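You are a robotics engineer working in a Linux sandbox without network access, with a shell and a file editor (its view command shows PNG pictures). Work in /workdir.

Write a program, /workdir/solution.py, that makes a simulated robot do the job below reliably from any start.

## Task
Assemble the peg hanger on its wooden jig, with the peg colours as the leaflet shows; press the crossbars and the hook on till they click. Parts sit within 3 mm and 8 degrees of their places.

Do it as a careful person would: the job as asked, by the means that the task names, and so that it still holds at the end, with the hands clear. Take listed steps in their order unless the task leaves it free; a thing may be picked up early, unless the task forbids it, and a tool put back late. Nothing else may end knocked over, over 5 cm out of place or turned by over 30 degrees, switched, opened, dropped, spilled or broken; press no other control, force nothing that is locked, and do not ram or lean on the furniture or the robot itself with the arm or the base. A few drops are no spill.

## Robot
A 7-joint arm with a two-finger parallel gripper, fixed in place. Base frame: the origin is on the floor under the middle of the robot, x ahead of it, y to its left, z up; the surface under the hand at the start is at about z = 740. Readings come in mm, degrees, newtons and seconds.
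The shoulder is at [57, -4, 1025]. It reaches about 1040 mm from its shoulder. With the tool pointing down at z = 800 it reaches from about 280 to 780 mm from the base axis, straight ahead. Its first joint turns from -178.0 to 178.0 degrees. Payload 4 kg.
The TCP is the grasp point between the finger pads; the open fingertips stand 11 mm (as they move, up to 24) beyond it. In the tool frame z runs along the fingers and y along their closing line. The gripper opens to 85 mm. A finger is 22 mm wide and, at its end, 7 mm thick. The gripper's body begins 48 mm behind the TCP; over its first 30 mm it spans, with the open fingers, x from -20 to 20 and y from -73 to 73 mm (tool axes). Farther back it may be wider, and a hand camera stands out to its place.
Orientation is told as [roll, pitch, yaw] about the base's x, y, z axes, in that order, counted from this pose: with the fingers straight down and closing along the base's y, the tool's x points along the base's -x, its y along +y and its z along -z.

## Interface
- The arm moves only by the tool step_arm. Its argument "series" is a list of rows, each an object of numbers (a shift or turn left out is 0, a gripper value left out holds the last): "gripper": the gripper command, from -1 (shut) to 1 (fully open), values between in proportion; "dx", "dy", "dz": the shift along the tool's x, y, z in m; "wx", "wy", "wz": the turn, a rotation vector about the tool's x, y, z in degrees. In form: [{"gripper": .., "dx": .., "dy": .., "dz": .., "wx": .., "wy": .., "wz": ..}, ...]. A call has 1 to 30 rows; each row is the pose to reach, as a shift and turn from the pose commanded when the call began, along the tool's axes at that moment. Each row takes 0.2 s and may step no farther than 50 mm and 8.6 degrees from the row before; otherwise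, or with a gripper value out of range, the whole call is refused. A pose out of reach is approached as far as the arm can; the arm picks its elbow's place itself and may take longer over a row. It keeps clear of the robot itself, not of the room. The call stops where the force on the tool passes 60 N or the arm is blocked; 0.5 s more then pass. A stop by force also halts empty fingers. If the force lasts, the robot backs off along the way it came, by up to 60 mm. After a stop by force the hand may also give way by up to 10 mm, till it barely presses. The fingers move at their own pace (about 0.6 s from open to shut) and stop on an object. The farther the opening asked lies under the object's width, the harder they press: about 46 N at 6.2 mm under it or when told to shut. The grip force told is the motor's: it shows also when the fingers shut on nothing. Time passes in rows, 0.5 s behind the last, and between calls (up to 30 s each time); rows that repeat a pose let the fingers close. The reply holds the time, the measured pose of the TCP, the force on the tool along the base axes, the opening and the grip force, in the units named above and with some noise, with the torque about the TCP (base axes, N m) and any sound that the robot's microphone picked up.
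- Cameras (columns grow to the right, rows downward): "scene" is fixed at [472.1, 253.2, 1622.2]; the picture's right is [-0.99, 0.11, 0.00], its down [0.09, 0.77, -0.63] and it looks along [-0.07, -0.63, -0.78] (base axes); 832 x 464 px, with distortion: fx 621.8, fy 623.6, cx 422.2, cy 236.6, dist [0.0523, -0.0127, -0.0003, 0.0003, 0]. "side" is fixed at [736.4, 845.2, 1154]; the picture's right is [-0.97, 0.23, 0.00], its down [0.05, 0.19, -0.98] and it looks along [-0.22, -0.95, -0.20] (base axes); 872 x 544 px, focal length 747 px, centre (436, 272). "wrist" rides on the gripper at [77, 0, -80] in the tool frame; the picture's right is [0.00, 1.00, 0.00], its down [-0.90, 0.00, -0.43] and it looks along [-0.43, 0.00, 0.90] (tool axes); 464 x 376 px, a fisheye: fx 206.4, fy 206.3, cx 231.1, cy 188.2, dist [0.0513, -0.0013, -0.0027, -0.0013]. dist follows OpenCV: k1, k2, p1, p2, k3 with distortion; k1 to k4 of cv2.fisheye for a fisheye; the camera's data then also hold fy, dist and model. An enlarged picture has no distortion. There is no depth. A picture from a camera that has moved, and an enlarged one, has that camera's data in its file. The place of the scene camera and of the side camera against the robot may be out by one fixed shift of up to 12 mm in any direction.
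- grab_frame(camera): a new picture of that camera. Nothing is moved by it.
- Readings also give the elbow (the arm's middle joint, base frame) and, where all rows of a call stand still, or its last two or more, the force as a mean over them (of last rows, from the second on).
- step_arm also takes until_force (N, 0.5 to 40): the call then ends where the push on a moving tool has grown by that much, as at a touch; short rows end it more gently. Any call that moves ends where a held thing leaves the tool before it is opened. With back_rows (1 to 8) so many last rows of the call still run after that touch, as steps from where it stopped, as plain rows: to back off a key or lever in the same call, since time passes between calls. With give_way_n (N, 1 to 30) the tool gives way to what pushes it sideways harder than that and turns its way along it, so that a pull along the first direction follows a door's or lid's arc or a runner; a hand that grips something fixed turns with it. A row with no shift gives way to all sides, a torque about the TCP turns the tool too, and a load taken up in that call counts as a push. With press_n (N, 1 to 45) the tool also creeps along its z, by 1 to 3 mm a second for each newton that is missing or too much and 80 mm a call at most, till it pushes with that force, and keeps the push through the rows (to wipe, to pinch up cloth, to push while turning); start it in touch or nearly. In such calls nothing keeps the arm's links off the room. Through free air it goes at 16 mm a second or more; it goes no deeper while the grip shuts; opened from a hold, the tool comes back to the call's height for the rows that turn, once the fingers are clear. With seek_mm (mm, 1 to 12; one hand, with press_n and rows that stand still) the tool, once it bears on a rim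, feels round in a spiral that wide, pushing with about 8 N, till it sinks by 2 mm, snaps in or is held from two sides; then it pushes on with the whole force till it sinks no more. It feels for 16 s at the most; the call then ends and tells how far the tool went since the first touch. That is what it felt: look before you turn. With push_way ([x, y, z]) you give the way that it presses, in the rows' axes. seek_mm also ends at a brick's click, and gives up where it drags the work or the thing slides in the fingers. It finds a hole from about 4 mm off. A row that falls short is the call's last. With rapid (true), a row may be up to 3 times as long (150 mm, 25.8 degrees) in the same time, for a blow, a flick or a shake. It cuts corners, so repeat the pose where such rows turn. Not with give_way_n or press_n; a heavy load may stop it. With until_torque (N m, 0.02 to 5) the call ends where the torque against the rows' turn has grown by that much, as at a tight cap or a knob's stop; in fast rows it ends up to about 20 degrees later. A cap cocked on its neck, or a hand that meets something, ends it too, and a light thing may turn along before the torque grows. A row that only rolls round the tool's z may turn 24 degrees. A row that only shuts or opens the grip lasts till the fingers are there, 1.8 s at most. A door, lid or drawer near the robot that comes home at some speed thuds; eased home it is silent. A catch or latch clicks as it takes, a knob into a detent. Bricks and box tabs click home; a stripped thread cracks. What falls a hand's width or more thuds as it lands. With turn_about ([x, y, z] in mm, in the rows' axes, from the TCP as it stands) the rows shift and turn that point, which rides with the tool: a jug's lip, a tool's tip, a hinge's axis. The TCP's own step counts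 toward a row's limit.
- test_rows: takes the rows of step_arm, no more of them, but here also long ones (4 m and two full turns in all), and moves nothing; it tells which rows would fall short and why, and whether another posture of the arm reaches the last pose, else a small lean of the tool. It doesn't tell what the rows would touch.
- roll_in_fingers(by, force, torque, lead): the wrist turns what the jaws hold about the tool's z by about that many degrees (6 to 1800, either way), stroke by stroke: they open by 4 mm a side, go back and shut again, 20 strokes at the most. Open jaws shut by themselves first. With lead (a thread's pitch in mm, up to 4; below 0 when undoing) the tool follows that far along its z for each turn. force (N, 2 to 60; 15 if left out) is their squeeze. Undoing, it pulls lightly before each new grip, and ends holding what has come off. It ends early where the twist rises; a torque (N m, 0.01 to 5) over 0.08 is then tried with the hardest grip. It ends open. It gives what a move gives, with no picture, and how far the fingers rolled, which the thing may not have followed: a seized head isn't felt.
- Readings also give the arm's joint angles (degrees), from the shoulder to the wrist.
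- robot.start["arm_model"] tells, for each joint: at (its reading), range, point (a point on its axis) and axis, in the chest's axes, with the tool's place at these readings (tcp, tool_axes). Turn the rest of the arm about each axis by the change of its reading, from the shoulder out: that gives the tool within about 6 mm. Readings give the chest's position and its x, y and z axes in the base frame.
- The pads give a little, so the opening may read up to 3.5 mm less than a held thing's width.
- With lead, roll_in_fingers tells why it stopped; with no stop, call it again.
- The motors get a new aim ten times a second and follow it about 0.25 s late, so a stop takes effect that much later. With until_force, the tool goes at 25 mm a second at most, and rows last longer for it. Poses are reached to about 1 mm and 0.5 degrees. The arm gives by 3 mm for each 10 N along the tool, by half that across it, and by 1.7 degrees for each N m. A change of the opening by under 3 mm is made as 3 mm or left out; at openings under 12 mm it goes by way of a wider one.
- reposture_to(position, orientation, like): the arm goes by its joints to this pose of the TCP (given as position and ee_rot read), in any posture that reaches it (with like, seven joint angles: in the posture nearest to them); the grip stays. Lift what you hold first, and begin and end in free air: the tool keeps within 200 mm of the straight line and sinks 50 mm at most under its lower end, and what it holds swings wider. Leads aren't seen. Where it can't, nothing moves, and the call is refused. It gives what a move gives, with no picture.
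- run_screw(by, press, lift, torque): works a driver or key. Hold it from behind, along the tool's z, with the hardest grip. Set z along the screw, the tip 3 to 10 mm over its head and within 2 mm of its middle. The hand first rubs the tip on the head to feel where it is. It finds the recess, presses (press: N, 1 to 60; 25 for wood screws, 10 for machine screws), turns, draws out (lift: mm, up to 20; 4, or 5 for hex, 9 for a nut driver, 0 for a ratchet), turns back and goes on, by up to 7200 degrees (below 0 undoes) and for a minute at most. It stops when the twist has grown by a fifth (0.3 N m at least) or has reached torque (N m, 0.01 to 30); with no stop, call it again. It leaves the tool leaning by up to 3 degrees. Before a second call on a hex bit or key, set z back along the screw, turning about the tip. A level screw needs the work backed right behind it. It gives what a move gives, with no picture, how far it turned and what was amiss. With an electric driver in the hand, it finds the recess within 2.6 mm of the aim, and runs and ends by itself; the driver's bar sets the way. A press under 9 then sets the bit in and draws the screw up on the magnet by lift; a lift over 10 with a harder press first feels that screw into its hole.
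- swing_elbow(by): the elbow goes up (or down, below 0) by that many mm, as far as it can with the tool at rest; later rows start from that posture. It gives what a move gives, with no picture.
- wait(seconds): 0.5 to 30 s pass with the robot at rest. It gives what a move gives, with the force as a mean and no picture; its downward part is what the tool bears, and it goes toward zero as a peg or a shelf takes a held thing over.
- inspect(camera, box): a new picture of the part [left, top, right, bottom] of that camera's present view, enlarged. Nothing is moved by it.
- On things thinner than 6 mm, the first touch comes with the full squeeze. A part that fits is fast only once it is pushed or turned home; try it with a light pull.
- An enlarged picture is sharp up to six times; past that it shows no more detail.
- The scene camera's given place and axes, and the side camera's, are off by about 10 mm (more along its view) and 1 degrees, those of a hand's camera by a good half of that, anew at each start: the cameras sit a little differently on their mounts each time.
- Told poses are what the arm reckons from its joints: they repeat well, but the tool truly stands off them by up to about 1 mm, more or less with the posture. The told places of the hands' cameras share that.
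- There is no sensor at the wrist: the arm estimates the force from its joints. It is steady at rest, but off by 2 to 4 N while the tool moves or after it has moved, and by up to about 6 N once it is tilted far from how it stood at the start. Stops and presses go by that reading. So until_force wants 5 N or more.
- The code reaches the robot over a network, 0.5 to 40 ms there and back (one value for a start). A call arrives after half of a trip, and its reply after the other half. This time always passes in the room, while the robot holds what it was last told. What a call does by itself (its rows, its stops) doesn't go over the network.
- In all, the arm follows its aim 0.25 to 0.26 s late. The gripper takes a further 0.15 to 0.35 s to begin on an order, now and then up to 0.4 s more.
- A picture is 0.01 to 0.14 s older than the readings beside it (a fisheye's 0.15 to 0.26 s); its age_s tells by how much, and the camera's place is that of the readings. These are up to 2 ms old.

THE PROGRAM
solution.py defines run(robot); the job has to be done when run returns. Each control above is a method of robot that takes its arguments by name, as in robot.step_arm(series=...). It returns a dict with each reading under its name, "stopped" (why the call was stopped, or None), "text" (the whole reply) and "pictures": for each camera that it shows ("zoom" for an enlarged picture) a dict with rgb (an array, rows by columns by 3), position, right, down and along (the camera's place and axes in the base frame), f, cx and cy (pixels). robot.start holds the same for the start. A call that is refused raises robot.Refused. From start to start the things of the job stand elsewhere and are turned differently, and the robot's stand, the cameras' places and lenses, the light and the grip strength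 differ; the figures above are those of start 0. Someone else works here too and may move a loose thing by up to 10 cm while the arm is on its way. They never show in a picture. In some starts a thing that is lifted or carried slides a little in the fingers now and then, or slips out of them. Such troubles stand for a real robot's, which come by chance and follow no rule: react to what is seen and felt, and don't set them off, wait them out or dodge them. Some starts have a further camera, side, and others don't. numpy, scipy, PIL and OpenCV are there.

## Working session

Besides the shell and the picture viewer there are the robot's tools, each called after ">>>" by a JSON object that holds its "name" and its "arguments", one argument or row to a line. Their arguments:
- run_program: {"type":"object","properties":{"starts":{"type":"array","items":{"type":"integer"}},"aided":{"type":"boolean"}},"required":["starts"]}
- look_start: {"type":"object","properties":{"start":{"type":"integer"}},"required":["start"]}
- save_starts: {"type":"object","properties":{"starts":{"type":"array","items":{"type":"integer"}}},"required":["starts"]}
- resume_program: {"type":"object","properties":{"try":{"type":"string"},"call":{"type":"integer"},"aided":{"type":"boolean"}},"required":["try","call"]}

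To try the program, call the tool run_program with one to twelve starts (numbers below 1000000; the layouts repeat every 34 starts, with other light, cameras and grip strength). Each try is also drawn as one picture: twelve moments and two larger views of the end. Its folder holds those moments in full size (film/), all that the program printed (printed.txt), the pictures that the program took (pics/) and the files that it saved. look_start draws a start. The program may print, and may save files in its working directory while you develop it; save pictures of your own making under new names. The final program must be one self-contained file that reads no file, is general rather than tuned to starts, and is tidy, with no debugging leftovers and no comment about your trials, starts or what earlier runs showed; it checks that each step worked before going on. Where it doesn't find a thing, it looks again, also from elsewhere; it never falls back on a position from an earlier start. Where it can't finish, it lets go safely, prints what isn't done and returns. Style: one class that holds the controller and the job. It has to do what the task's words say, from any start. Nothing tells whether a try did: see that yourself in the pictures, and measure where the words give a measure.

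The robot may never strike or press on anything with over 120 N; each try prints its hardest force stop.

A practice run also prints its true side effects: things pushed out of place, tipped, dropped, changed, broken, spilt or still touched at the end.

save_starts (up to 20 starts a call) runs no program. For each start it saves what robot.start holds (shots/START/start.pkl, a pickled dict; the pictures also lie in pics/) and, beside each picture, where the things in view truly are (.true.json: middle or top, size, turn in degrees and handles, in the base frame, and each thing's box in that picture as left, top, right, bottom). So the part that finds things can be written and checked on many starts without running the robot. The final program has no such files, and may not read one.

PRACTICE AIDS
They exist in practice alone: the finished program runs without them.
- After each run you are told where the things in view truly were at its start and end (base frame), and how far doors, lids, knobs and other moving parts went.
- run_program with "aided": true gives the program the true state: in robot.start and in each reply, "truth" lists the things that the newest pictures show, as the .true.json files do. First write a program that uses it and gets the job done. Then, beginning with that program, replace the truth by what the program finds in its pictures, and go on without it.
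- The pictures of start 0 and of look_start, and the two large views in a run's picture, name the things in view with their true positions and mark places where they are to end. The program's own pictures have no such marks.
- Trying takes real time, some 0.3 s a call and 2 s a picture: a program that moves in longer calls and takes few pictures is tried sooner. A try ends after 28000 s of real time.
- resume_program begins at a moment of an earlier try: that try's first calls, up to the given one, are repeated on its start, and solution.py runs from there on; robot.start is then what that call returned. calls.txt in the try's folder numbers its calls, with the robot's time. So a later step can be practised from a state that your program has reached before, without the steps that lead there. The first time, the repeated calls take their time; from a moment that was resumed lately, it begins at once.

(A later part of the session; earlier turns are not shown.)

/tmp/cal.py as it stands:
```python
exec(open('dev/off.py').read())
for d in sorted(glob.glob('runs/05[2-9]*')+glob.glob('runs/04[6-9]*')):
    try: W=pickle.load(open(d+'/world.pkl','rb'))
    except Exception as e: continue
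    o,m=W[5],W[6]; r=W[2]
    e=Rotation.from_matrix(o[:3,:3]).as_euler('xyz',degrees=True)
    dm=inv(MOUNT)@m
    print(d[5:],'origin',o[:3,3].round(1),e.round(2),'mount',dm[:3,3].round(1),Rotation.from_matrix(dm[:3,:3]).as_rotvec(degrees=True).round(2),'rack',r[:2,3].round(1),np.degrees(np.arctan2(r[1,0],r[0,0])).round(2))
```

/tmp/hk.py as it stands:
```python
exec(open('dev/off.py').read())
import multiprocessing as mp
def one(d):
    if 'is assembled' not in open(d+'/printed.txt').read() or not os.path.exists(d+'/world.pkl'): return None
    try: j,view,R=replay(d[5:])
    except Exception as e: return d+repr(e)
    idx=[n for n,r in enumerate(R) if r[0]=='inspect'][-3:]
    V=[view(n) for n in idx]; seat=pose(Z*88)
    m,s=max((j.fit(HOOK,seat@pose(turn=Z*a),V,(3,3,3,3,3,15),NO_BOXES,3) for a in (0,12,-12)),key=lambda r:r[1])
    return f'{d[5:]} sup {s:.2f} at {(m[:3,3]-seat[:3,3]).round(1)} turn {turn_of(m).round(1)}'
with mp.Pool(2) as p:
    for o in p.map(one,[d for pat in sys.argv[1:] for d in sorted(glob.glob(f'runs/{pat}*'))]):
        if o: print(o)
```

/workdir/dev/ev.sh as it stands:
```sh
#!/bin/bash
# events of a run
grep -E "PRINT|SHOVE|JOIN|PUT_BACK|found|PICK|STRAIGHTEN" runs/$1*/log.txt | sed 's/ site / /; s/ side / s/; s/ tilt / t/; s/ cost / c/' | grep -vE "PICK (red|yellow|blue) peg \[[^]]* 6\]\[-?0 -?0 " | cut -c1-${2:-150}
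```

>>> {"name": "run_program", "arguments": {
  "starts": [420,423,417,428,429,430,431,432,433,434,435,436]
}}

```text
start 420: the program ran to its end; ended at 859 s after 464 calls; force stops 0; side effects: none; picture: runs/060_start420/film.png
truly, at the start (base frame, mm): hanger spine middle [735.0, -242.0, 754.0], turned -64.0 degrees; red peg middle [272.0, -626.0, 779.0], turned -135.0 degrees; red peg middle [272.0, -569.0, 779.0], turned -135.0 degrees; red peg middle [244.0, -711.0, 779.0], turned -135.0 degrees; red peg middle [244.0, -654.0, 779.0], turned -135.0 degrees; yellow peg middle [188.0, -654.0, 779.0], turned -135.0 degrees; yellow peg middle [329.0, -626.0, 779.0], turned -135.0 degrees; yellow peg middle [244.0, -597.0, 779.0], turned -135.0 degrees; yellow peg middle [273.0, -682.0, 779.0], turned -135.0 degrees; blue peg middle [301.0, -654.0, 779.0], turned -135.0 degrees; blue peg middle [216.0, -626.0, 779.0], turned -135.0 degrees; blue peg middle [301.0, -597.0, 779.0], turned -135.0 degrees; blue peg middle [216.0, -682.0, 779.0], turned -135.0 degrees; white crossbar middle [591.0, -378.0, 744.0], turned -135.0 degrees; white crossbar middle [626.0, -343.0, 744.0], turned -135.0 degrees; white crossbar middle [661.0, -307.0, 744.0], turned -135.0 degrees
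truly, at the end (base frame, mm): hanger spine middle [467.0, -502.0, 824.0], turned -135.0 degrees; red peg middle [544.0, -473.0, 805.0], turned -135.0 degrees; red peg middle [568.0, -497.0, 805.0], turned -135.0 degrees; red peg middle [472.0, -401.0, 805.0], turned -135.0 degrees; red peg middle [497.0, -426.0, 805.0], turned -134.0 degrees; yellow peg middle [443.0, -479.0, 805.0], turned -135.0 degrees; yellow peg middle [515.0, -550.0, 805.0], turned -134.0 degrees; yellow peg middle [491.0, -525.0, 805.0], turned -135.0 degrees; yellow peg middle [419.0, -454.0, 805.0], turned -135.0 degrees; blue peg middle [391.0, -532.0, 805.0], turned -135.0 degrees; blue peg middle [438.0, -579.0, 805.0], turned 45.0 degrees; blue peg middle [463.0, -603.0, 805.0], turned -135.0 degrees; blue peg middle [366.0, -507.0, 805.0], turned -135.0 degrees; white crossbar middle [414.0, -555.0, 824.0], turned -135.0 degrees; white crossbar middle [520.0, -449.0, 824.0], turned -135.0 degrees; white crossbar middle [467.0, -502.0, 824.0], turned -135.0 degrees
the fingers have missed the hook
The hanger is assembled.
calls 464 cpu 101 clock 859.2

start 423: the program ran to its end; ended at 718 s after 399 calls; force stops 0; side effects: none; picture: runs/060_start423/film.png
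truly, at the start (base frame, mm): hanger spine middle [789.0, -200.0, 754.0], turned 132.0 degrees; red peg middle [308.0, -520.0, 779.0], turned -135.0 degrees; red peg middle [308.0, -463.0, 779.0], turned -135.0 degrees; red peg middle [280.0, -604.0, 779.0], turned -135.0 degrees; red peg middle [280.0, -548.0, 779.0], turned -135.0 degrees; yellow peg middle [223.0, -548.0, 779.0], turned -135.0 degrees; yellow peg middle [364.0, -520.0, 779.0], turned -135.0 degrees; yellow peg middle [280.0, -491.0, 779.0], turned -135.0 degrees; yellow peg middle [308.0, -576.0, 779.0], turned -135.0 degrees; blue peg middle [336.0, -548.0, 779.0], turned -135.0 degrees; blue peg middle [251.0, -520.0, 779.0], turned -135.0 degrees; blue peg middle [336.0, -491.0, 779.0], turned -135.0 degrees; blue peg middle [251.0, -576.0, 779.0], turned -135.0 degrees; white crossbar middle [440.0, -287.0, 744.0], turned 160.0 degrees; white crossbar middle [582.0, -230.0, 744.0], turned -138.0 degrees; white crossbar middle [659.0, -215.0, 744.0], turned -124.0 degrees
truly, at the end (base frame, mm): hanger spine middle [502.0, -396.0, 824.0], turned 45.0 degrees; red peg middle [579.0, -367.0, 805.0], turned -135.0 degrees; red peg middle [603.0, -392.0, 805.0], turned -135.0 degrees; red peg middle [507.0, -296.0, 805.0], turned -135.0 degrees; red peg middle [532.0, -321.0, 805.0], turned -135.0 degrees; yellow peg middle [454.0, -348.0, 805.0], turned -135.0 degrees; yellow peg middle [550.0, -445.0, 805.0], turned -135.0 degrees; yellow peg middle [525.0, -420.0, 805.0], turned -135.0 degrees; yellow peg middle [479.0, -373.0, 805.0], turned -137.0 degrees; blue peg middle [473.0, -473.0, 805.0], turned -135.0 degrees; blue peg middle [426.0, -426.0, 805.0], turned -135.0 degrees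; blue peg middle [497.0, -497.0, 805.0], turned -134.0 degrees; blue peg middle [401.0, -401.0, 805.0], turned -135.0 degrees; white crossbar middle [555.0, -343.0, 824.0], turned -135.0 degrees; white crossbar middle [449.0, -450.0, 824.0], turned -135.0 degrees; white crossbar middle [502.0, -396.0, 824.0], turned -135.0 degrees
The hanger is assembled.
calls 399 cpu 81 clock 717.7

start 417: the program ran to its end; ended at 849 s after 472 calls; force stops 0; side effects: none; picture: runs/060_start417/film.png
truly, at the start (base frame, mm): hanger spine middle [641.0, -248.0, 754.0], turned 117.0 degrees; red peg middle [237.0, -590.0, 779.0], turned -135.0 degrees; red peg middle [237.0, -534.0, 779.0], turned -135.0 degrees; red peg middle [209.0, -675.0, 779.0], turned -135.0 degrees; red peg middle [209.0, -619.0, 779.0], turned -135.0 degrees; yellow peg middle [152.0, -619.0, 779.0], turned -135.0 degrees; yellow peg middle [294.0, -590.0, 779.0], turned -135.0 degrees; yellow peg middle [209.0, -562.0, 779.0], turned -135.0 degrees; yellow peg middle [237.0, -647.0, 779.0], turned -135.0 degrees; blue peg middle [265.0, -619.0, 779.0], turned -135.0 degrees; blue peg middle [181.0, -590.0, 779.0], turned -135.0 degrees; blue peg middle [265.0, -562.0, 779.0], turned -135.0 degrees; blue peg middle [181.0, -647.0, 779.0], turned -135.0 degrees; white crossbar middle [346.0, -388.0, 744.0], turned 153.0 degrees; white crossbar middle [586.0, -315.0, 744.0], turned -127.0 degrees; white crossbar middle [468.0, -305.0, 744.0], turned 63.0 degrees
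truly, at the end (base frame, mm): hanger spine middle [432.0, -467.0, 824.0], turned 45.0 degrees; red peg middle [509.0, -437.0, 805.0], turned -135.0 degrees; red peg middle [533.0, -461.0, 805.0], turned -135.0 degrees; red peg middle [437.0, -366.0, 805.0], turned -135.0 degrees; red peg middle [462.0, -391.0, 805.0], turned -135.0 degrees; yellow peg middle [384.0, -419.0, 805.0], turned -137.0 degrees; yellow peg middle [480.0, -514.0, 805.0], turned -135.0 degrees; yellow peg middle [455.0, -490.0, 805.0], turned -135.0 degrees; yellow peg middle [409.0, -444.0, 805.0], turned -135.0 degrees; blue peg middle [402.0, -543.0, 805.0], turned -135.0 degrees; blue peg middle [356.0, -497.0, 805.0], turned -135.0 degrees; blue peg middle [427.0, -568.0, 805.0], turned -135.0 degrees; blue peg middle [331.0, -472.0, 805.0], turned -133.0 degrees; white crossbar middle [485.0, -414.0, 824.0], turned -135.0 degrees; white crossbar middle [379.0, -520.0, 824.0], turned -135.0 degrees; white crossbar middle [432.0, -467.0, 824.0], turned 45.0 degrees
the fingers have missed the hook
The hanger is assembled.
calls 472 cpu 88 clock 848.5

start 428: the program ran to its end; ended at 1093 s after 572 calls; force stops 0; side effects: none; picture: runs/060_start428/film.png
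truly, at the start (base frame, mm): hanger spine middle [747.0, -154.0, 754.0], turned -45.0 degrees; red peg middle [308.0, -520.0, 779.0], turned -135.0 degrees; red peg middle [308.0, -463.0, 779.0], turned -135.0 degrees; red peg middle [279.0, -605.0, 779.0], turned -135.0 degrees; red peg middle [279.0, -548.0, 779.0], turned -135.0 degrees; yellow peg middle [223.0, -548.0, 779.0], turned -135.0 degrees; yellow peg middle [364.0, -520.0, 779.0], turned -135.0 degrees; yellow peg middle [279.0, -491.0, 779.0], turned -135.0 degrees; yellow peg middle [308.0, -576.0, 779.0], turned -135.0 degrees; blue peg middle [336.0, -548.0, 779.0], turned -135.0 degrees; blue peg middle [251.0, -520.0, 779.0], turned -135.0 degrees; blue peg middle [336.0, -491.0, 779.0], turned -135.0 degrees; blue peg middle [251.0, -576.0, 779.0], turned -135.0 degrees; white crossbar middle [520.0, -262.0, 744.0], turned 131.0 degrees; white crossbar middle [659.0, -234.0, 744.0], turned -137.0 degrees; white crossbar middle [681.0, -170.0, 744.0], turned -138.0 degrees
truly, at the end (base frame, mm): hanger spine middle [502.0, -396.0, 824.0], turned -135.0 degrees; red peg middle [578.0, -367.0, 805.0], turned -135.0 degrees; red peg middle [603.0, -391.0, 805.0], turned -135.0 degrees; red peg middle [506.0, -295.0, 805.0], turned -135.0 degrees; red peg middle [531.0, -320.0, 805.0], turned -135.0 degrees; yellow peg middle [453.0, -348.0, 805.0], turned -135.0 degrees; yellow peg middle [550.0, -444.0, 805.0], turned -135.0 degrees; yellow peg middle [525.0, -420.0, 805.0], turned -135.0 degrees; yellow peg middle [478.0, -373.0, 805.0], turned -135.0 degrees; blue peg middle [472.0, -473.0, 805.0], turned -135.0 degrees; blue peg middle [425.0, -426.0, 805.0], turned -135.0 degrees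; blue peg middle [497.0, -497.0, 805.0], turned -135.0 degrees; blue peg middle [400.0, -401.0, 805.0], turned -135.0 degrees; white crossbar middle [555.0, -343.0, 824.0], turned -135.0 degrees; white crossbar middle [449.0, -449.0, 824.0], turned -135.0 degrees; white crossbar middle [502.0, -396.0, 824.0], turned -135.0 degrees
the fingers have missed the crossbar
the arm was stopped on its way (stopped in row 10: the held thing left the tool; the commanded pose is now the measured one)
The hanger is assembled.
calls 572 cpu 182 clock 1092.8

start 429: the program ran to its end; ended at 746 s after 418 calls; force stops 0; side effects: none; picture: runs/060_start429/film.png
truly, at the start (base frame, mm): hanger spine middle [824.0, -255.0, 754.0], turned -54.0 degrees; red peg middle [343.0, -555.0, 779.0], turned -135.0 degrees; red peg middle [343.0, -498.0, 779.0], turned -135.0 degrees; red peg middle [315.0, -640.0, 779.0], turned -135.0 degrees; red peg middle [315.0, -583.0, 779.0], turned -135.0 degrees; yellow peg middle [258.0, -583.0, 779.0], turned -135.0 degrees; yellow peg middle [400.0, -555.0, 779.0], turned -135.0 degrees; yellow peg middle [315.0, -527.0, 779.0], turned -135.0 degrees; yellow peg middle [343.0, -612.0, 779.0], turned -135.0 degrees; blue peg middle [371.0, -583.0, 779.0], turned -135.0 degrees; blue peg middle [287.0, -555.0, 779.0], turned -135.0 degrees; blue peg middle [371.0, -527.0, 779.0], turned -135.0 degrees; blue peg middle [287.0, -612.0, 779.0], turned -135.0 degrees; white crossbar middle [590.0, -290.0, 744.0], turned -128.0 degrees; white crossbar middle [657.0, -273.0, 744.0], turned -126.0 degrees; white crossbar middle [712.0, -231.0, 744.0], turned -137.0 degrees
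truly, at the end (base frame, mm): hanger spine middle [538.0, -432.0, 824.0], turned -135.0 degrees; red peg middle [614.0, -402.0, 805.0], turned -135.0 degrees; red peg middle [639.0, -427.0, 805.0], turned -135.0 degrees; red peg middle [543.0, -331.0, 805.0], turned -135.0 degrees; red peg middle [567.0, -355.0, 805.0], turned -135.0 degrees; yellow peg middle [490.0, -384.0, 805.0], turned -135.0 degrees; yellow peg middle [586.0, -480.0, 805.0], turned -134.0 degrees; yellow peg middle [561.0, -455.0, 805.0], turned -135.0 degrees; yellow peg middle [514.0, -409.0, 805.0], turned -135.0 degrees; blue peg middle [508.0, -508.0, 805.0], turned -135.0 degrees; blue peg middle [461.0, -462.0, 805.0], turned -135.0 degrees; blue peg middle [533.0, -533.0, 805.0], turned -135.0 degrees; blue peg middle [436.0, -437.0, 805.0], turned -136.0 degrees; white crossbar middle [591.0, -379.0, 824.0], turned -135.0 degrees; white crossbar middle [485.0, -485.0, 824.0], turned -135.0 degrees; white crossbar middle [538.0, -432.0, 824.0], turned -135.0 degrees
The hanger is assembled.
calls 418 cpu 69 clock 746.4

start 430: the program ran to its end; ended at 1363 s after 711 calls; force stops 0; side effects: none; picture: runs/060_start430/film.png
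truly, at the start (base frame, mm): hanger spine middle [634.0, -282.0, 754.0], turned -48.0 degrees; red peg middle [202.0, -626.0, 779.0], turned -135.0 degrees; red peg middle [202.0, -569.0, 779.0], turned -135.0 degrees; red peg middle [174.0, -711.0, 779.0], turned -135.0 degrees; red peg middle [174.0, -654.0, 779.0], turned -135.0 degrees; yellow peg middle [117.0, -654.0, 779.0], turned -135.0 degrees; yellow peg middle [258.0, -626.0, 779.0], turned -135.0 degrees; yellow peg middle [173.0, -597.0, 779.0], turned -135.0 degrees; yellow peg middle [202.0, -682.0, 779.0], turned -135.0 degrees; blue peg middle [230.0, -654.0, 779.0], turned -135.0 degrees; blue peg middle [145.0, -626.0, 779.0], turned -135.0 degrees; blue peg middle [230.0, -597.0, 779.0], turned -135.0 degrees; blue peg middle [145.0, -682.0, 779.0], turned -135.0 degrees; white crossbar middle [478.0, -316.0, 744.0], turned -135.0 degrees; white crossbar middle [540.0, -322.0, 744.0], turned -135.0 degrees; white crossbar middle [576.0, -290.0, 744.0], turned -140.0 degrees
truly, at the end (base frame, mm): hanger spine middle [396.0, -502.0, 824.0], turned -135.0 degrees; red peg middle [472.0, -473.0, 805.0], turned -135.0 degrees; red peg middle [497.0, -497.0, 805.0], turned -136.0 degrees; red peg middle [400.0, -401.0, 805.0], turned -136.0 degrees; red peg middle [426.0, -426.0, 805.0], turned -130.0 degrees; yellow peg middle [348.0, -454.0, 805.0], turned -134.0 degrees; yellow peg middle [444.0, -551.0, 805.0], turned -134.0 degrees; yellow peg middle [420.0, -526.0, 805.0], turned -135.0 degrees; yellow peg middle [373.0, -479.0, 805.0], turned -135.0 degrees; blue peg middle [366.0, -579.0, 805.0], turned -135.0 degrees; blue peg middle [319.0, -532.0, 805.0], turned -135.0 degrees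; blue peg middle [391.0, -603.0, 805.0], turned 45.0 degrees; blue peg middle [295.0, -507.0, 805.0], turned 45.0 degrees; white crossbar middle [396.0, -502.0, 824.0], turned -135.0 degrees; white crossbar middle [343.0, -555.0, 824.0], turned -135.0 degrees; white crossbar middle [449.0, -449.0, 824.0], turned -135.0 degrees
the arm was stopped on its way (stopped in row 5: the held thing left the tool; the commanded pose is now the measured one)
the arm was stopped on its way (stopped in row 14: the held thing left the tool; the commanded pose is now the measured one)
the arm was stopped on its way (stopped in row 10: the held thing left the tool; the commanded pose is now the measured one)
there is no way to take the blue peg
the arm was stopped on its way (stopped in row 7: the held thing left the tool; the commanded pose is now the measured one)
there is no way to take the blue peg
there is no way to take the blue peg
there is no way to take the blue peg
there is no way to take the blue peg
The hanger is assembled.
calls 711 cpu 177 clock 1362.7

start 431: the program ran to its end; ended at 968 s after 498 calls; force stops 0; side effects: none; picture: runs/060_start431/film.png
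truly, at the start (base frame, mm): hanger spine middle [617.0, -198.0, 754.0], turned -43.0 degrees; red peg middle [166.0, -520.0, 779.0], turned -135.0 degrees; red peg middle [166.0, -463.0, 779.0], turned -135.0 degrees; red peg middle [138.0, -605.0, 779.0], turned -135.0 degrees; red peg middle [138.0, -548.0, 779.0], turned -135.0 degrees; yellow peg middle [82.0, -548.0, 779.0], turned -135.0 degrees; yellow peg middle [223.0, -520.0, 779.0], turned -135.0 degrees; yellow peg middle [138.0, -491.0, 779.0], turned -135.0 degrees; yellow peg middle [166.0, -576.0, 779.0], turned -135.0 degrees; blue peg middle [195.0, -548.0, 779.0], turned -135.0 degrees; blue peg middle [110.0, -520.0, 779.0], turned -135.0 degrees; blue peg middle [195.0, -491.0, 779.0], turned -135.0 degrees; blue peg middle [110.0, -576.0, 779.0], turned -135.0 degrees; white crossbar middle [505.0, -261.0, 744.0], turned 46.0 degrees; white crossbar middle [690.0, -212.0, 744.0], turned 43.0 degrees; white crossbar middle [548.0, -219.0, 744.0], turned -118.0 degrees
truly, at the end (base frame, mm): hanger spine middle [361.0, -397.0, 824.0], turned -135.0 degrees; red peg middle [437.0, -367.0, 805.0], turned -137.0 degrees; red peg middle [462.0, -391.0, 805.0], turned -135.0 degrees; red peg middle [366.0, -296.0, 805.0], turned -135.0 degrees; red peg middle [390.0, -321.0, 805.0], turned -135.0 degrees; yellow peg middle [312.0, -349.0, 805.0], turned -135.0 degrees; yellow peg middle [409.0, -445.0, 805.0], turned -135.0 degrees; yellow peg middle [384.0, -420.0, 805.0], turned -135.0 degrees; yellow peg middle [338.0, -373.0, 805.0], turned -135.0 degrees; blue peg middle [331.0, -473.0, 805.0], turned -135.0 degrees; blue peg middle [284.0, -426.0, 805.0], turned -140.0 degrees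; blue peg middle [356.0, -498.0, 805.0], turned -135.0 degrees; blue peg middle [259.0, -402.0, 805.0], turned -135.0 degrees; white crossbar middle [308.0, -450.0, 824.0], turned 45.0 degrees; white crossbar middle [414.0, -343.0, 824.0], turned 45.0 degrees; white crossbar middle [361.0, -397.0, 824.0], turned -135.0 degrees
the arm was stopped on its way (stopped in row 19: the held thing left the tool; the commanded pose is now the measured one)
the spine is not where it should be
The hanger is assembled.
calls 498 cpu 155 clock 968.0

start 432: the program ran to its end; ended at 753 s after 416 calls; force stops 0; side effects: none; picture: runs/060_start432/film.png
truly, at the start (base frame, mm): hanger spine middle [816.0, -181.0, 754.0], turned 166.0 degrees; red peg middle [343.0, -555.0, 779.0], turned -135.0 degrees; red peg middle [343.0, -499.0, 779.0], turned -135.0 degrees; red peg middle [315.0, -640.0, 779.0], turned -135.0 degrees; red peg middle [315.0, -583.0, 779.0], turned -135.0 degrees; yellow peg middle [258.0, -583.0, 779.0], turned -135.0 degrees; yellow peg middle [400.0, -555.0, 779.0], turned -135.0 degrees; yellow peg middle [315.0, -527.0, 779.0], turned -135.0 degrees; yellow peg middle [343.0, -612.0, 779.0], turned -135.0 degrees; blue peg middle [371.0, -583.0, 779.0], turned -135.0 degrees; blue peg middle [286.0, -555.0, 779.0], turned -135.0 degrees; blue peg middle [371.0, -527.0, 779.0], turned -135.0 degrees; blue peg middle [286.0, -612.0, 779.0], turned -135.0 degrees; white crossbar middle [620.0, -315.0, 744.0], turned -133.0 degrees; white crossbar middle [659.0, -275.0, 744.0], turned -137.0 degrees; white crossbar middle [688.0, -243.0, 744.0], turned -139.0 degrees
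truly, at the end (base frame, mm): hanger spine middle [538.0, -432.0, 824.0], turned 45.0 degrees; red peg middle [614.0, -402.0, 805.0], turned 45.0 degrees; red peg middle [639.0, -427.0, 805.0], turned -135.0 degrees; red peg middle [542.0, -330.0, 805.0], turned -135.0 degrees; red peg middle [567.0, -355.0, 805.0], turned -134.0 degrees; yellow peg middle [489.0, -384.0, 805.0], turned -135.0 degrees; yellow peg middle [586.0, -479.0, 805.0], turned -134.0 degrees; yellow peg middle [561.0, -455.0, 805.0], turned -135.0 degrees; yellow peg middle [515.0, -409.0, 805.0], turned -135.0 degrees; blue peg middle [508.0, -508.0, 805.0], turned -134.0 degrees; blue peg middle [461.0, -461.0, 805.0], turned -134.0 degrees; blue peg middle [533.0, -532.0, 805.0], turned -135.0 degrees; blue peg middle [436.0, -437.0, 805.0], turned -139.0 degrees; white crossbar middle [591.0, -379.0, 824.0], turned -135.0 degrees; white crossbar middle [485.0, -485.0, 824.0], turned -135.0 degrees; white crossbar middle [538.0, -432.0, 824.0], turned -135.0 degrees
The hanger is assembled.
calls 416 cpu 64 clock 752.5

start 433: the program ran to its end; ended at 769 s after 425 calls; force stops 0; side effects: none; picture: runs/060_start433/film.png
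truly, at the start (base frame, mm): hanger spine middle [732.0, -220.0, 754.0], turned -40.0 degrees; red peg middle [237.0, -520.0, 779.0], turned -135.0 degrees; red peg middle [237.0, -463.0, 779.0], turned -135.0 degrees; red peg middle [209.0, -604.0, 779.0], turned -135.0 degrees; red peg middle [209.0, -548.0, 779.0], turned -135.0 degrees; yellow peg middle [152.0, -548.0, 779.0], turned -135.0 degrees; yellow peg middle [294.0, -520.0, 779.0], turned -135.0 degrees; yellow peg middle [209.0, -491.0, 779.0], turned -135.0 degrees; yellow peg middle [237.0, -576.0, 779.0], turned -135.0 degrees; blue peg middle [265.0, -548.0, 779.0], turned -135.0 degrees; blue peg middle [181.0, -520.0, 779.0], turned -135.0 degrees; blue peg middle [265.0, -491.0, 779.0], turned -135.0 degrees; blue peg middle [181.0, -576.0, 779.0], turned -135.0 degrees; white crossbar middle [537.0, -261.0, 744.0], turned -131.0 degrees; white crossbar middle [306.0, -358.0, 744.0], turned 149.0 degrees; white crossbar middle [614.0, -211.0, 744.0], turned 47.0 degrees
truly, at the end (base frame, mm): hanger spine middle [431.0, -396.0, 824.0], turned -135.0 degrees; red peg middle [508.0, -367.0, 805.0], turned -135.0 degrees; red peg middle [532.0, -392.0, 805.0], turned -135.0 degrees; red peg middle [436.0, -296.0, 805.0], turned -133.0 degrees; red peg middle [461.0, -320.0, 805.0], turned -135.0 degrees; yellow peg middle [383.0, -349.0, 805.0], turned -136.0 degrees; yellow peg middle [480.0, -445.0, 805.0], turned -135.0 degrees; yellow peg middle [455.0, -420.0, 805.0], turned -132.0 degrees; yellow peg middle [408.0, -373.0, 805.0], turned -135.0 degrees; blue peg middle [402.0, -473.0, 805.0], turned -133.0 degrees; blue peg middle [355.0, -426.0, 805.0], turned -133.0 degrees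; blue peg middle [427.0, -498.0, 805.0], turned -135.0 degrees; blue peg middle [330.0, -402.0, 805.0], turned -137.0 degrees; white crossbar middle [378.0, -450.0, 824.0], turned -135.0 degrees; white crossbar middle [484.0, -343.0, 824.0], turned 45.0 degrees; white crossbar middle [431.0, -396.0, 824.0], turned 45.0 degrees
The hanger is assembled.
calls 425 cpu 82 clock 768.5

start 434: the program ran to its end; ended at 1101 s after 571 calls; force stops 0; side effects: none; picture: runs/060_start434/film.png
truly, at the start (base frame, mm): hanger spine middle [677.0, -101.0, 754.0], turned 131.0 degrees; red peg middle [237.0, -449.0, 779.0], turned -135.0 degrees; red peg middle [237.0, -392.0, 779.0], turned -135.0 degrees; red peg middle [209.0, -534.0, 779.0], turned -135.0 degrees; red peg middle [209.0, -477.0, 779.0], turned -135.0 degrees; yellow peg middle [152.0, -477.0, 779.0], turned -135.0 degrees; yellow peg middle [294.0, -449.0, 779.0], turned -135.0 degrees; yellow peg middle [209.0, -421.0, 779.0], turned -135.0 degrees; yellow peg middle [237.0, -505.0, 779.0], turned -135.0 degrees; blue peg middle [265.0, -477.0, 779.0], turned -135.0 degrees; blue peg middle [180.0, -449.0, 779.0], turned -135.0 degrees; blue peg middle [265.0, -421.0, 779.0], turned -135.0 degrees; blue peg middle [181.0, -506.0, 779.0], turned -135.0 degrees; white crossbar middle [533.0, -195.0, 744.0], turned -130.0 degrees; white crossbar middle [374.0, -190.0, 744.0], turned 137.0 degrees; white crossbar middle [598.0, -94.0, 744.0], turned -139.0 degrees
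truly, at the end (base frame, mm): hanger spine middle [432.0, -325.0, 824.0], turned 45.0 degrees; red peg middle [533.0, -320.0, 805.0], turned -135.0 degrees; red peg middle [437.0, -224.0, 805.0], turned -137.0 degrees; red peg middle [462.0, -249.0, 805.0], turned -132.0 degrees; red peg middle [508.0, -295.0, 805.0], turned -135.0 degrees; yellow peg middle [409.0, -302.0, 805.0], turned -135.0 degrees; yellow peg middle [480.0, -373.0, 805.0], turned -134.0 degrees; yellow peg middle [384.0, -277.0, 805.0], turned -133.0 degrees; yellow peg middle [456.0, -348.0, 805.0], turned -135.0 degrees; blue peg middle [403.0, -402.0, 805.0], turned -135.0 degrees; blue peg middle [356.0, -355.0, 805.0], turned -133.0 degrees; blue peg middle [427.0, -426.0, 805.0], turned -135.0 degrees; blue peg middle [331.0, -330.0, 805.0], turned -135.0 degrees; white crossbar middle [432.0, -325.0, 824.0], turned -135.0 degrees; white crossbar middle [379.0, -378.0, 824.0], turned 45.0 degrees; white crossbar middle [485.0, -272.0, 824.0], turned -135.0 degrees
the arm was stopped on its way (stopped in row 7: the held thing left the tool; the commanded pose is now the measured one)
the fingers have missed the crossbar
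the crossbar does not click with this face up
The hanger is assembled.
calls 571 cpu 119 clock 1101.5

start 435: the program ran to its end; ended at 944 s after 497 calls; force stops 0; side effects: none; picture: runs/060_start435/film.png
truly, at the start (base frame, mm): hanger spine middle [854.0, -280.0, 754.0], turned -39.0 degrees; red peg middle [343.0, -555.0, 779.0], turned -135.0 degrees; red peg middle [343.0, -498.0, 779.0], turned -135.0 degrees; red peg middle [315.0, -640.0, 779.0], turned -135.0 degrees; red peg middle [315.0, -583.0, 779.0], turned -135.0 degrees; yellow peg middle [258.0, -583.0, 779.0], turned -135.0 degrees; yellow peg middle [400.0, -555.0, 779.0], turned -135.0 degrees; yellow peg middle [315.0, -527.0, 779.0], turned -135.0 degrees; yellow peg middle [343.0, -612.0, 779.0], turned -135.0 degrees; blue peg middle [371.0, -583.0, 779.0], turned -135.0 degrees; blue peg middle [287.0, -555.0, 779.0], turned -135.0 degrees; blue peg middle [371.0, -527.0, 779.0], turned -135.0 degrees; blue peg middle [287.0, -612.0, 779.0], turned -135.0 degrees; white crossbar middle [614.0, -268.0, 744.0], turned 52.0 degrees; white crossbar middle [660.0, -249.0, 744.0], turned -135.0 degrees; white crossbar middle [750.0, -257.0, 744.0], turned -140.0 degrees
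truly, at the end (base frame, mm): hanger spine middle [538.0, -431.0, 824.0], turned -135.0 degrees; red peg middle [614.0, -402.0, 805.0], turned 46.0 degrees; red peg middle [639.0, -426.0, 805.0], turned -135.0 degrees; red peg middle [542.0, -331.0, 805.0], turned -134.0 degrees; red peg middle [567.0, -356.0, 805.0], turned -134.0 degrees; yellow peg middle [490.0, -383.0, 805.0], turned -138.0 degrees; yellow peg middle [586.0, -480.0, 805.0], turned -135.0 degrees; yellow peg middle [561.0, -455.0, 805.0], turned -135.0 degrees; yellow peg middle [514.0, -408.0, 805.0], turned -135.0 degrees; blue peg middle [508.0, -508.0, 805.0], turned -135.0 degrees; blue peg middle [461.0, -461.0, 805.0], turned -135.0 degrees; blue peg middle [533.0, -533.0, 805.0], turned -136.0 degrees; blue peg middle [437.0, -436.0, 805.0], turned -135.0 degrees; white crossbar middle [591.0, -378.0, 824.0], turned 45.0 degrees; white crossbar middle [538.0, -431.0, 824.0], turned -135.0 degrees; white crossbar middle [485.0, -485.0, 824.0], turned -135.0 degrees
the fingers have missed the hook
no free way for the hand
The hanger is assembled.
calls 497 cpu 166 clock 944.2

start 436: the program ran to its end; ended at 852 s after 456 calls; force stops 0; side effects: none; picture: runs/060_start436/film.png
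truly, at the start (base frame, mm): hanger spine middle [776.0, -345.0, 754.0], turned -40.0 degrees; red peg middle [272.0, -626.0, 779.0], turned -135.0 degrees; red peg middle [272.0, -569.0, 779.0], turned -135.0 degrees; red peg middle [244.0, -711.0, 779.0], turned -135.0 degrees; red peg middle [244.0, -654.0, 779.0], turned -135.0 degrees; yellow peg middle [188.0, -654.0, 779.0], turned -135.0 degrees; yellow peg middle [329.0, -626.0, 779.0], turned -135.0 degrees; yellow peg middle [244.0, -597.0, 779.0], turned -135.0 degrees; yellow peg middle [273.0, -682.0, 779.0], turned -135.0 degrees; blue peg middle [301.0, -654.0, 779.0], turned -135.0 degrees; blue peg middle [216.0, -626.0, 779.0], turned -135.0 degrees; blue peg middle [301.0, -597.0, 779.0], turned -135.0 degrees; blue peg middle [216.0, -682.0, 779.0], turned -135.0 degrees; white crossbar middle [589.0, -382.0, 744.0], turned -149.0 degrees; white crossbar middle [385.0, -422.0, 744.0], turned 128.0 degrees; white crossbar middle [618.0, -276.0, 744.0], turned -133.0 degrees
truly, at the end (base frame, mm): hanger spine middle [467.0, -502.0, 824.0], turned -135.0 degrees; red peg middle [543.0, -473.0, 805.0], turned -135.0 degrees; red peg middle [568.0, -497.0, 805.0], turned -135.0 degrees; red peg middle [472.0, -401.0, 805.0], turned -135.0 degrees; red peg middle [497.0, -426.0, 805.0], turned -135.0 degrees; yellow peg middle [444.0, -479.0, 805.0], turned -134.0 degrees; yellow peg middle [515.0, -550.0, 805.0], turned -135.0 degrees; yellow peg middle [490.0, -525.0, 805.0], turned 45.0 degrees; yellow peg middle [419.0, -454.0, 805.0], turned -135.0 degrees; blue peg middle [391.0, -532.0, 805.0], turned -135.0 degrees; blue peg middle [437.0, -578.0, 805.0], turned 45.0 degrees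; blue peg middle [462.0, -603.0, 805.0], turned -135.0 degrees; blue peg middle [365.0, -507.0, 805.0], turned -135.0 degrees; white crossbar middle [414.0, -555.0, 824.0], turned -135.0 degrees; white crossbar middle [520.0, -449.0, 824.0], turned 45.0 degrees; white crossbar middle [467.0, -502.0, 824.0], turned -135.0 degrees
The hanger is assembled.
calls 456 cpu 108 clock 852.2
```

```bash
cd /workdir && python /tmp/hk.py 060; python /tmp/cal.py >/dev/null; sed -i "s/glob.glob('runs\/05\[2-9\]\*')+glob.glob('runs\/04\[6-9\]\*')/glob.glob('runs\/06*')/" /tmp/cal.py; python /tmp/cal.py | cut -c1-170; bash dev/ev.sh 060_start430 150 | sed -n '9,200p' | grep -v "found hook"
```

```text
060_start417 sup 0.62 at [ 0.2 -1.4  1.3] turn [-0.8  0.  -0.7]
060_start420 sup 0.63 at [ 0.1 -1.2  1.7] turn [-0.8  0.1 -0.1]
060_start423 sup 0.56 at [-0.7 -0.9  1.3] turn [-0.7  0.4  0.1]
060_start428 sup 0.63 at [-0.2 -0.2  1.3] turn [-0.2  0.1  0.1]
060_start429 sup 0.65 at [-0.6 -0.7  1.3] turn [-0.5  0.4 -0.4]
060_start430 sup 0.58 at [-0.7 -0.8  1.5] turn [-0.7  0.5  0.6]
060_start431 sup 0.60 at [-0.8 -1.4  0.8] turn [-0.9  0.1 -0.6]
060_start432 sup 0.65 at [-0.  -0.9  1.4] turn [-0.5 -0.  -0.9]
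060_start433 sup 0.63 at [-0.6 -1.1  1.2] turn [-0.6  0.4 -0.1]
060_start434 sup 0.63 at [ 0.1 -1.4  0.6] turn [-0.9  0.4 -0.6]
060_start435 sup 0.64 at [-0.2 -0.8  0.3] turn [-0.4  0.2  0.2]
060_start436 sup 0.62 at [-0.4 -0.8  1. ] turn [-0.6  0.6 -0.7]
060_start417 origin [ 432.2 -465.5  740.1] [-0.   -0.   45.14] mount [ 0.5  2.2 -5.9] [-0.35  0.02 -0.33] rack [-244.9   50.2] -0.02
060_start420 origin [ 467.1 -502.   739.7] [-0.   -0.   44.99] mount [ 0.2 -2.9  4.1] [-0.09  0.15  0.14] rack [-245.2   50. ] 0.03
060_start423 origin [ 501.7 -394.9  740.3] [-0.    0.01 45.05] mount [-0.4  1.6 -5.2] [ 0.07 -0.28 -0.38] rack [-243.5   50.1] 0.07
060_start428 origin [ 502.2 -395.2  740.5] [-0.   -0.   45.05] mount [0.3 1.8 4.2] [0.12 0.47 0.03] rack [-244.9   49.9] 0.03
060_start429 origin [ 536.8 -431.5  739.9] [ 0.    0.01 44.95] mount [5.9 0.4 7.7] [ 0.68  0.27 -0.02] rack [-244.7   50.2] -0.01
060_start430 origin [ 396.2 -502.   739.9] [-0.    0.   44.98] mount [ 0.7 -0.9  1. ] [-0.07 -0.   -0.5 ] rack [-245.   50.] -0.01
060_start431 origin [ 360.9 -395.7  739.7] [-0.    0.   45.03] mount [ 2.3  2.3 -9.3] [-0.39 -0.73  0.27] rack [-245.2   49.9] 0.02
060_start432 origin [ 537.6 -431.   739.6] [ 0.   -0.   45.02] mount [ 2.5 -2.4  3.4] [0.16 0.02 0.5 ] rack [-245.3   49.9] -0.02
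060_start433 origin [ 431.  -396.1  739.7] [ 0.    0.   44.99] mount [ -0.    0.9 -10.6] [ 0.46  0.21 -0.12] rack [-245.1   49.8] 0.03
060_start434 origin [ 431.1 -325.   739.8] [ 0.    0.   45.01] mount [-5.   1.5 -4.6] [ 0.49 -0.32 -0.4 ] rack [-244.8   49.9] 0.01
060_start435 origin [ 537.7 -431.1  740. ] [-0.    0.   45.02] mount [-2.6  1.4 10.6] [-0.1  -0.15  0.54] rack [-243.6   49.7] 0.03
060_start436 origin [ 467.9 -501.9  739.7] [-0.   -0.   45.03] mount [-9.3 -2.1 -7.4] [-0.48  0.19 -0.21] rack [-245.3   49.6] 0.01
#92 PICK crossbar [228.9 25 -0][-0 0 90.2] [0 0 4] w 19 s1 t0 0 0 c0 -> [-75 0 80][0 0 90]
#194 PICK yellow peg [-185 10 5.9][0 0 -0] [0 0 62] w 12 s-1 t0 0 0 c0 -> [0 -68 51][0 0 0]
PRINT the arm was stopped on its way (stopped in row 5: the held thing left the tool; the commanded pose is now the measured one)
PRINT the arm was stopped on its way (stopped in row 14: the held thing left the tool; the commanded pose is now the measured one)
#345 PICK blue peg [-143.9 12.9 0][-0.1 0 66.7] [0 0 62] w 16 s-1 t0 0 0 c10 -> [252 52 0][0 0 0]
#356 PICK blue peg [251.8 52 0][-0 -0 -0.2] [0 0 62] w 12 s1 t0 0 0 c3 -> [-75 -68 51][0 0 180]
PRINT the arm was stopped on its way (stopped in row 10: the held thing left the tool; the commanded pose is now the measured one)
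#450   found blue peg [-131 77.1 4][86.8 -17.1 -17.7]
PRINT there is no way to take the blue peg
#475   found blue peg [-131.3 77 4][-22.3 -112.9 116.9]
#475 PICK blue peg [-131.3 77 4][-22.3 -112.9 116.9] [0 0 33] w 66 s1 t4 0 -4 c74 -> [280.6 35.5 4][-79.2 -45.7 47.3]
PRINT the arm was stopped on its way (stopped in row 7: the held thing left the tool; the commanded pose is now the measured one)
#507   found blue peg [-128.7 69.7 4][86.8 -16.9 -17.5]
PRINT there is no way to take the blue peg
#532   found blue peg [-128.8 69.6 4][86.8 -16.9 -17.5]
PRINT there is no way to take the blue peg
#557   found blue peg [-128.7 69.7 4][86.8 -16.9 -17.5]
PRINT there is no way to take the blue peg
#582   found blue peg [-128.8 69.6 4][86.8 -16.9 -17.5]
PRINT there is no way to take the blue peg
#607   found blue peg [-128.8 69.6 4][-21.9 -113.1 117.1]
#607 PICK hook [-265.4 -131.7 9.5][-8.1 129 -118.2] [0 0 10] w 16 s1 t20 0 -10 c36 -> [216.1 51.9 9.5][-72.9 72.9 -66.8]
#619 PICK hook [215.4 51.8 9.5][-72.9 73 -66.9] [0 0 17] w 16 s1 t-42 0 0 c26 -> [252 52.1 -0][0 0 90]
#631 PICK hook [251.7 51.6 0][0 -0 90.1] [0 0 24] w 6 s1 t0 0 0 c0 -> [0 0 88][0 0 0]
#652 PICK blue peg [-128.8 69.6 4][-21.9 -113.1 117.1] [0 0 33] w 66 s1 t4 0 -4 c72 -> [280.6 35.5 4][-79.2 -45.7 47.3]
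#665 PICK blue peg [280.7 35.3 4][-79.1 -45.8 47.5] [0 0 62] w 16 s-1 t32 0 0 c46 -> [252 52 0][0 0 120]
#673 STRAIGHTEN [-130 37 -80 90 7 71 70]
#680 PICK blue peg [252.6 51.8 0][0 0 119.9] [0 0 62] w 12 s1 t0 0 0 c0 -> [-75 68 51][0 0 0]
PRINT The hanger is assembled.
PRINT calls 711 cpu 177 clock 1362.7
```

```bash
cd /workdir && for r in 428 431 434 435; do echo == $r; bash dev/ev.sh 060_start$r 150 | sed -n '1,200p' | grep -v "found hook" | head -40; done
```

```text
== 428
#37   found crossbar [225.1 3.6 -0][0 0 87.5]
#37   found crossbar [107.4 82.2 -0][-0 -0 -3.8]
#37   found crossbar [286 33.1 -0][-0 -0 -92.5]
#37   found spine [344 -1.5 -0][0 -0 90.1]
#39 PICK spine [344 -1.5 -0][0 -0 90.1] [0 0 5] w 16 s1 t4 0 0 c2 -> [0 0 70][0 0 0]
#55 PICK crossbar [107.4 82.2 -0][-0 -0 -3.8] [50 0 4] w 19 s1 t0 0 0 c25 -> [75 0 80][0 0 90]
#82 PICK crossbar [286 33.1 -0][-0 -0 -92.5] [0 0 4] w 19 s-1 t0 0 0 c0 -> [0 0 80][-0 -0 -90]
#116 PICK crossbar [225.1 3.6 -0][0 0 87.5] [0 0 4] w 19 s1 t0 0 0 c0 -> [-75 0 80][0 0 90]
PRINT the fingers have missed the crossbar
#147   found crossbar [156 57.9 0][-0 0 88.1]
#147 PICK crossbar [156 57.9 0][-0 0 88.1] [0 0 4] w 19 s1 t0 0 0 c11 -> [-75 0 80][0 0 90]
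#405 PICK hook [-314.6 -6.2 15.5][-62.1 87.5 -80.2] [15 0 56] w 11 s1 t0 0 0 c40 -> [221 54 9.5][-85.3 49.3 -45.1]
PRINT the arm was stopped on its way (stopped in row 10: the held thing left the tool; the commanded pose is now the measured one)
#440 JOIN
#440 PICK spine [0 0 70][0 0 0] [-38 0 5] w 16 s1 t0 0 0 c11 -> [252 32 0][0 0 90]
#452 PICK hook [-20.7 62.1 17.5][93.4 -20.5 -18.8] [8 0 65] w 11 s1 t-4 0 -4 c99 -> [-243.9 -87.9 9.5][72.9 72.9 66.8]
#465 PUT_BACK
#484 PICK spine [252.1 31.8 -0][0 -0 89.9] [-38 0 5] w 16 s1 t0 0 0 c0 -> [0 0 70][0 0 0]
#524 PICK hook [-246.1 -89.1 9.5][73.1 72.7 66.6] [0 0 10] w 16 s-1 t0 0 0 c9 -> [220.9 54.2 9.5][55 95.3 87.3]
#535 PICK hook [221.5 53.4 9.5][55.1 95.3 87.3] [0 0 17] w 16 s-1 t-42 0 0 c29 -> [252.1 71.9 -0][0 0 -60]
#547 PICK hook [252.4 71.8 0][-0 0 -60.2] [0 0 24] w 6 s-1 t0 0 0 c0 -> [0 0 88][0 0 0]
PRINT The hanger is assembled.
PRINT calls 572 cpu 182 clock 1092.8
== 431
#20 STRAIGHTEN [-134 34 -90 97 9 83 88]
#39   found crossbar [197.1 -6.7 0][0 0 90.5]
#39   found crossbar [257.1 -7.6 0][-0 0 107.2]
#39   found crossbar [362.3 -102.6 0][-0 -0 -92.4]
#39   found spine [320.3 -41.7 -0][-0 0 92.2]
#41 PICK hook [-140.2 -37.2 9.5][-15.1 125.4 -114.9] [-15 0 56] w 11 s1 t-4 0 0 c79 -> [227.9 112.1 9.5][-72.9 -72.9 66.8]
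#55 PICK spine [320.3 -41.7 -0][-0 0 92.2] [0 0 5] w 16 s1 t0 0 0 c0 -> [0 0 70][0 0 0]
PRINT the arm was stopped on its way (stopped in row 19: the held thing left the tool; the commanded pose is now the measured one)
#87   found crossbar [197.1 -6.7 -0][-0 0 90.5]
#87   found crossbar [257.3 -7.6 -0][-0 0 107.2]
#87   found crossbar [362.3 -102.8 0][-0 -0 -92.4]
#87   found spine [7.5 -6.6 80.7][-88.7 -0.3 -2.5]
#87 PICK spine [7.5 -6.6 80.7][-88.7 -0.3 -2.5] [-25 0 5] w 10.0 s1 t10 0 0 c38 -> [320.9 32 12.7][-29.7 -29.7 86.4]
#99 PICK spine [311.8 32.3 0][-0 -0 90] [0 0 5] w 16 s1 t0 0 0 c0 -> [0 0 70][0 0 0]
PRINT the spine is not where it should be
#120   found crossbar [197.1 -6.7 -0][-0 -0 90.5]
#120   found crossbar [257.2 -7.7 0][-0 -0 -72.8]
#120   found crossbar [362.3 -102.8 -0][-0 -0 -92.4]
#120   found spine [322.4 32.3 -0][0 -0 90.2]
#120 PICK spine [322.4 32.3 -0][0 -0 90.2] [0 0 5] w 16 s1 t0 0 0 c0 -> [0 0 70][0 0 0]
#138 PICK crossbar [362.3 -102.8 -0][-0 -0 -92.4] [0 0 4] w 19 s-1 t0 0 0 c0 -> [75 0 80][-0 -0 -90]
#158 PICK crossbar [257.2 -7.7 0][-0 -0 -72.8] [0 0 4] w 19 s-1 t0 0 0 c0 -> [0 0 80][-0 -0 -90]
#178 PICK crossbar [197.1 -6.7 -0][-0 -0 90.5] [0 0 4] w 19 s1 t0 0 0 c0 -> [-75 0 80][0 0 90]
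#279 PICK yellow peg [-185.2 9.9 5.9][0 0 0] [0 0 62] w 12 s-1 t0 0 0 c0 -> [0 -68 51][0 0 0]
#445 PICK hook [228.1 113.6 9.5][-71.5 -75.1 68.8] [0 0 10] w 16 s-1 t0 0 0 c6 -> [216.1 11.9 9.5][-72.9 72.9 -66.8]
#457 PICK hook [216.4 11.7 9.5][-73 72.8 -66.7] [0 0 17] w 16 s1 t-42 0 0 c27 -> [252 12.1 -0][0 0 90]
#470 PICK hook [252.3 12.3 0][-0 -0 90] [0 0 24] w 6 s1 t0 0 0 c0 -> [0 0 88][0 0 0]
PRINT The hanger is assembled.
PRINT calls 498 cpu 155 clock 968.0
== 434
#0 STRAIGHTEN [-139 -41 -78 88 -40 99 -123]
#20 STRAIGHTEN [-129 29 -96 104 4 74 78]
#39   found crossbar [164 19.8 0][-0 0 95.2]
#39   found crossbar [281.5 44.7 -0][-0 0 85.7]
#39   found crossbar [55.4 135.9 -0][-0 0 1.9]
#39   found spine [331.5 -15.5 -0][-0 0 86.2]
#40 STRAIGHTEN [-175 20 -150 121 22 54 -29]
#43 PICK hook [-112.6 154.2 9.5][-6.9 129.6 -118.7] [0 0 10] w 16 s1 t-4 0 0 c24 -> [194.2 40.9 9.5][-92.6 24.8 -22.7]
#55 PICK spine [331.5 -15.5 -0][-0 0 86.2] [0 0 5] w 16 s1 t0 0 0 c0 -> [0 0 70][0 0 0]
#73 PICK crossbar [281.5 44.7 -0][-0 0 85.7] [0 0 4] w 19 s1 t0 0 0 c0 -> [75 0 80][0 0 90]
#91 PICK crossbar [164 19.8 0][-0 0 95.2] [50 0 4] w 19 s1 t-4 0 0 c27 -> [0 0 80][0 0 90]
#116 PICK crossbar [55.4 135.9 -0][-0 0 1.9] [50 0 4] w 19 s-1 t-10 0 0 c34 -> [-75 0 80][-0 -0 -90]
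PRINT the arm was stopped on its way (stopped in row 7: the held thing left the tool; the commanded pose is now the measured one)
#148   found crossbar [60.4 142.7 9.5][89.9 -4.5 -4.5]
#148 PICK crossbar [60.4 142.7 9.5][89.9 -4.5 -4.5] [50 0 4] w 8.0 s1 t-20 0 0 c44 -> [272 -5.5 13.8][38 0 0]
#159 PICK crossbar [272.3 -8.5 0][0 0 -0.3] [0 0 4] w 19 s1 t0 0 0 c0 -> [-75 0 80][0 0 90]
PRINT the fingers have missed the crossbar
#191   found crossbar [235.2 -79.3 0][-0 0 -2.1]
#191 PICK crossbar [235.2 -79.3 0][-0 0 -2.1] [0 0 4] w 19 s1 t-4 0 0 c5 -> [-75 0 80][0 0 90]
#222 PICK crossbar [-74.6 -0.8 80.1][-0.1 0.1 89.7] [0 0 4] w 19 s1 t0 0 0 c9 -> [272 -8 0][-0 -0 -150]
#233 PICK crossbar [272.5 -8.9 0][0 0 -149.8] [-74 0 4] w 19 s-1 t54 0 0 c74 -> [222 -36.9 80.9][-29.7 111 19.3]
PRINT the crossbar does not click with this face up
#275   found crossbar [267.6 -10.6 -0][0 0 30.1]
#275 PICK crossbar [267.6 -10.6 -0][0 0 30.1] [0 0 4] w 19 s1 t0 0 0 c0 -> [-75 0 80][0 0 90]
#534 PICK hook [194.3 40.9 9.5][-92.6 24.5 -22.5] [0 0 17] w 16 s1 t-42 0 0 c26 -> [251.9 12.1 -0][0 0 120]
#546 PICK hook [252.3 12.2 0][0 0 120] [0 0 24] w 6 s1 t0 0 0 c0 -> [0 0 88][0 0 0]
PRINT The hanger is assembled.
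PRINT calls 571 cpu 119 clock 1101.5
== 435
#37   found crossbar [273.6 -27.3 -0][-0 0 85.2]
#37   found crossbar [215 41.6 -0][-0 0 90.3]
#37   found crossbar [169.5 61.2 0][-0 -0 -83]
#37   found spine [330.1 -117 -0][-0 0 96.5]
#39 PICK hook [46.3 -76.7 9.5][-70.3 -76.8 70.4] [0 -2 10] w 16 s-1 t0 0 -18 c125 -> [323.1 74.2 9.5][-85.3 -49.3 45.1]
PRINT the fingers have missed the hook
#64   found crossbar [215 41.6 -0][-0 0 90.3]
#64   found crossbar [273.6 -27.3 -0][-0 -0 -94.8]
#64   found crossbar [169.6 61.2 0][-0 0 97]
#64   found spine [330.1 -117.1 -0][-0 0 96.5]
#64 PICK hook [47 -81.1 9.5][-72.6 -73.5 67.3] [0 0 10] w 16 s-1 t4 0 -4 c81 -> [323.1 74.2 9.5][-85.3 -49.3 45.1]
PRINT no free way for the hand
#94   found crossbar [273.6 -27.3 0][-0 0 85.2]
#94   found crossbar [214.9 41.6 0][-0 0 90.3]
#94   found crossbar [169.6 61.1 0][0 0 -83]
#94   found spine [330 -117.1 -0][0 -0 96.5]
#94 PICK spine [330 -117.1 -0][0 -0 96.5] [0 0 5] w 16 s1 t32 0 0 c17 -> [0 0 70][0 0 0]
#112 PICK crossbar [169.6 61.1 0][0 0 -83] [0 0 4] w 19 s-1 t0 0 0 c0 -> [75 0 80][-0 -0 -90]
#131 PICK crossbar [214.9 41.6 0][-0 0 90.3] [0 0 4] w 19 s1 t0 0 0 c0 -> [0 0 80][0 0 90]
#169 PICK crossbar [273.6 -27.3 0][-0 0 85.2] [0 0 4] w 19 s1 t10 0 0 c5 -> [-75 0 80][0 0 90]
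#445 PICK hook [324.5 76.8 9.5][-85.5 -48.7 44.6] [0 0 10] w 16 s-1 t0 0 0 c13 -> [283.1 54.2 9.5][-85.3 -49.3 45.1]
#456 PICK hook [283.3 53.8 9.5][-85.3 -49.3 45.2] [0 0 17] w 16 s1 t-42 0 0 c41 -> [251.9 72.1 -0][0 0 120]
#469 PICK hook [252 71.8 0][0 0 119.8] [0 0 24] w 6 s1 t0 0 0 c0 -> [0 0 88][0 0 0]
PRINT The hanger is assembled.
PRINT calls 497 cpu 166 clock 944.2
```

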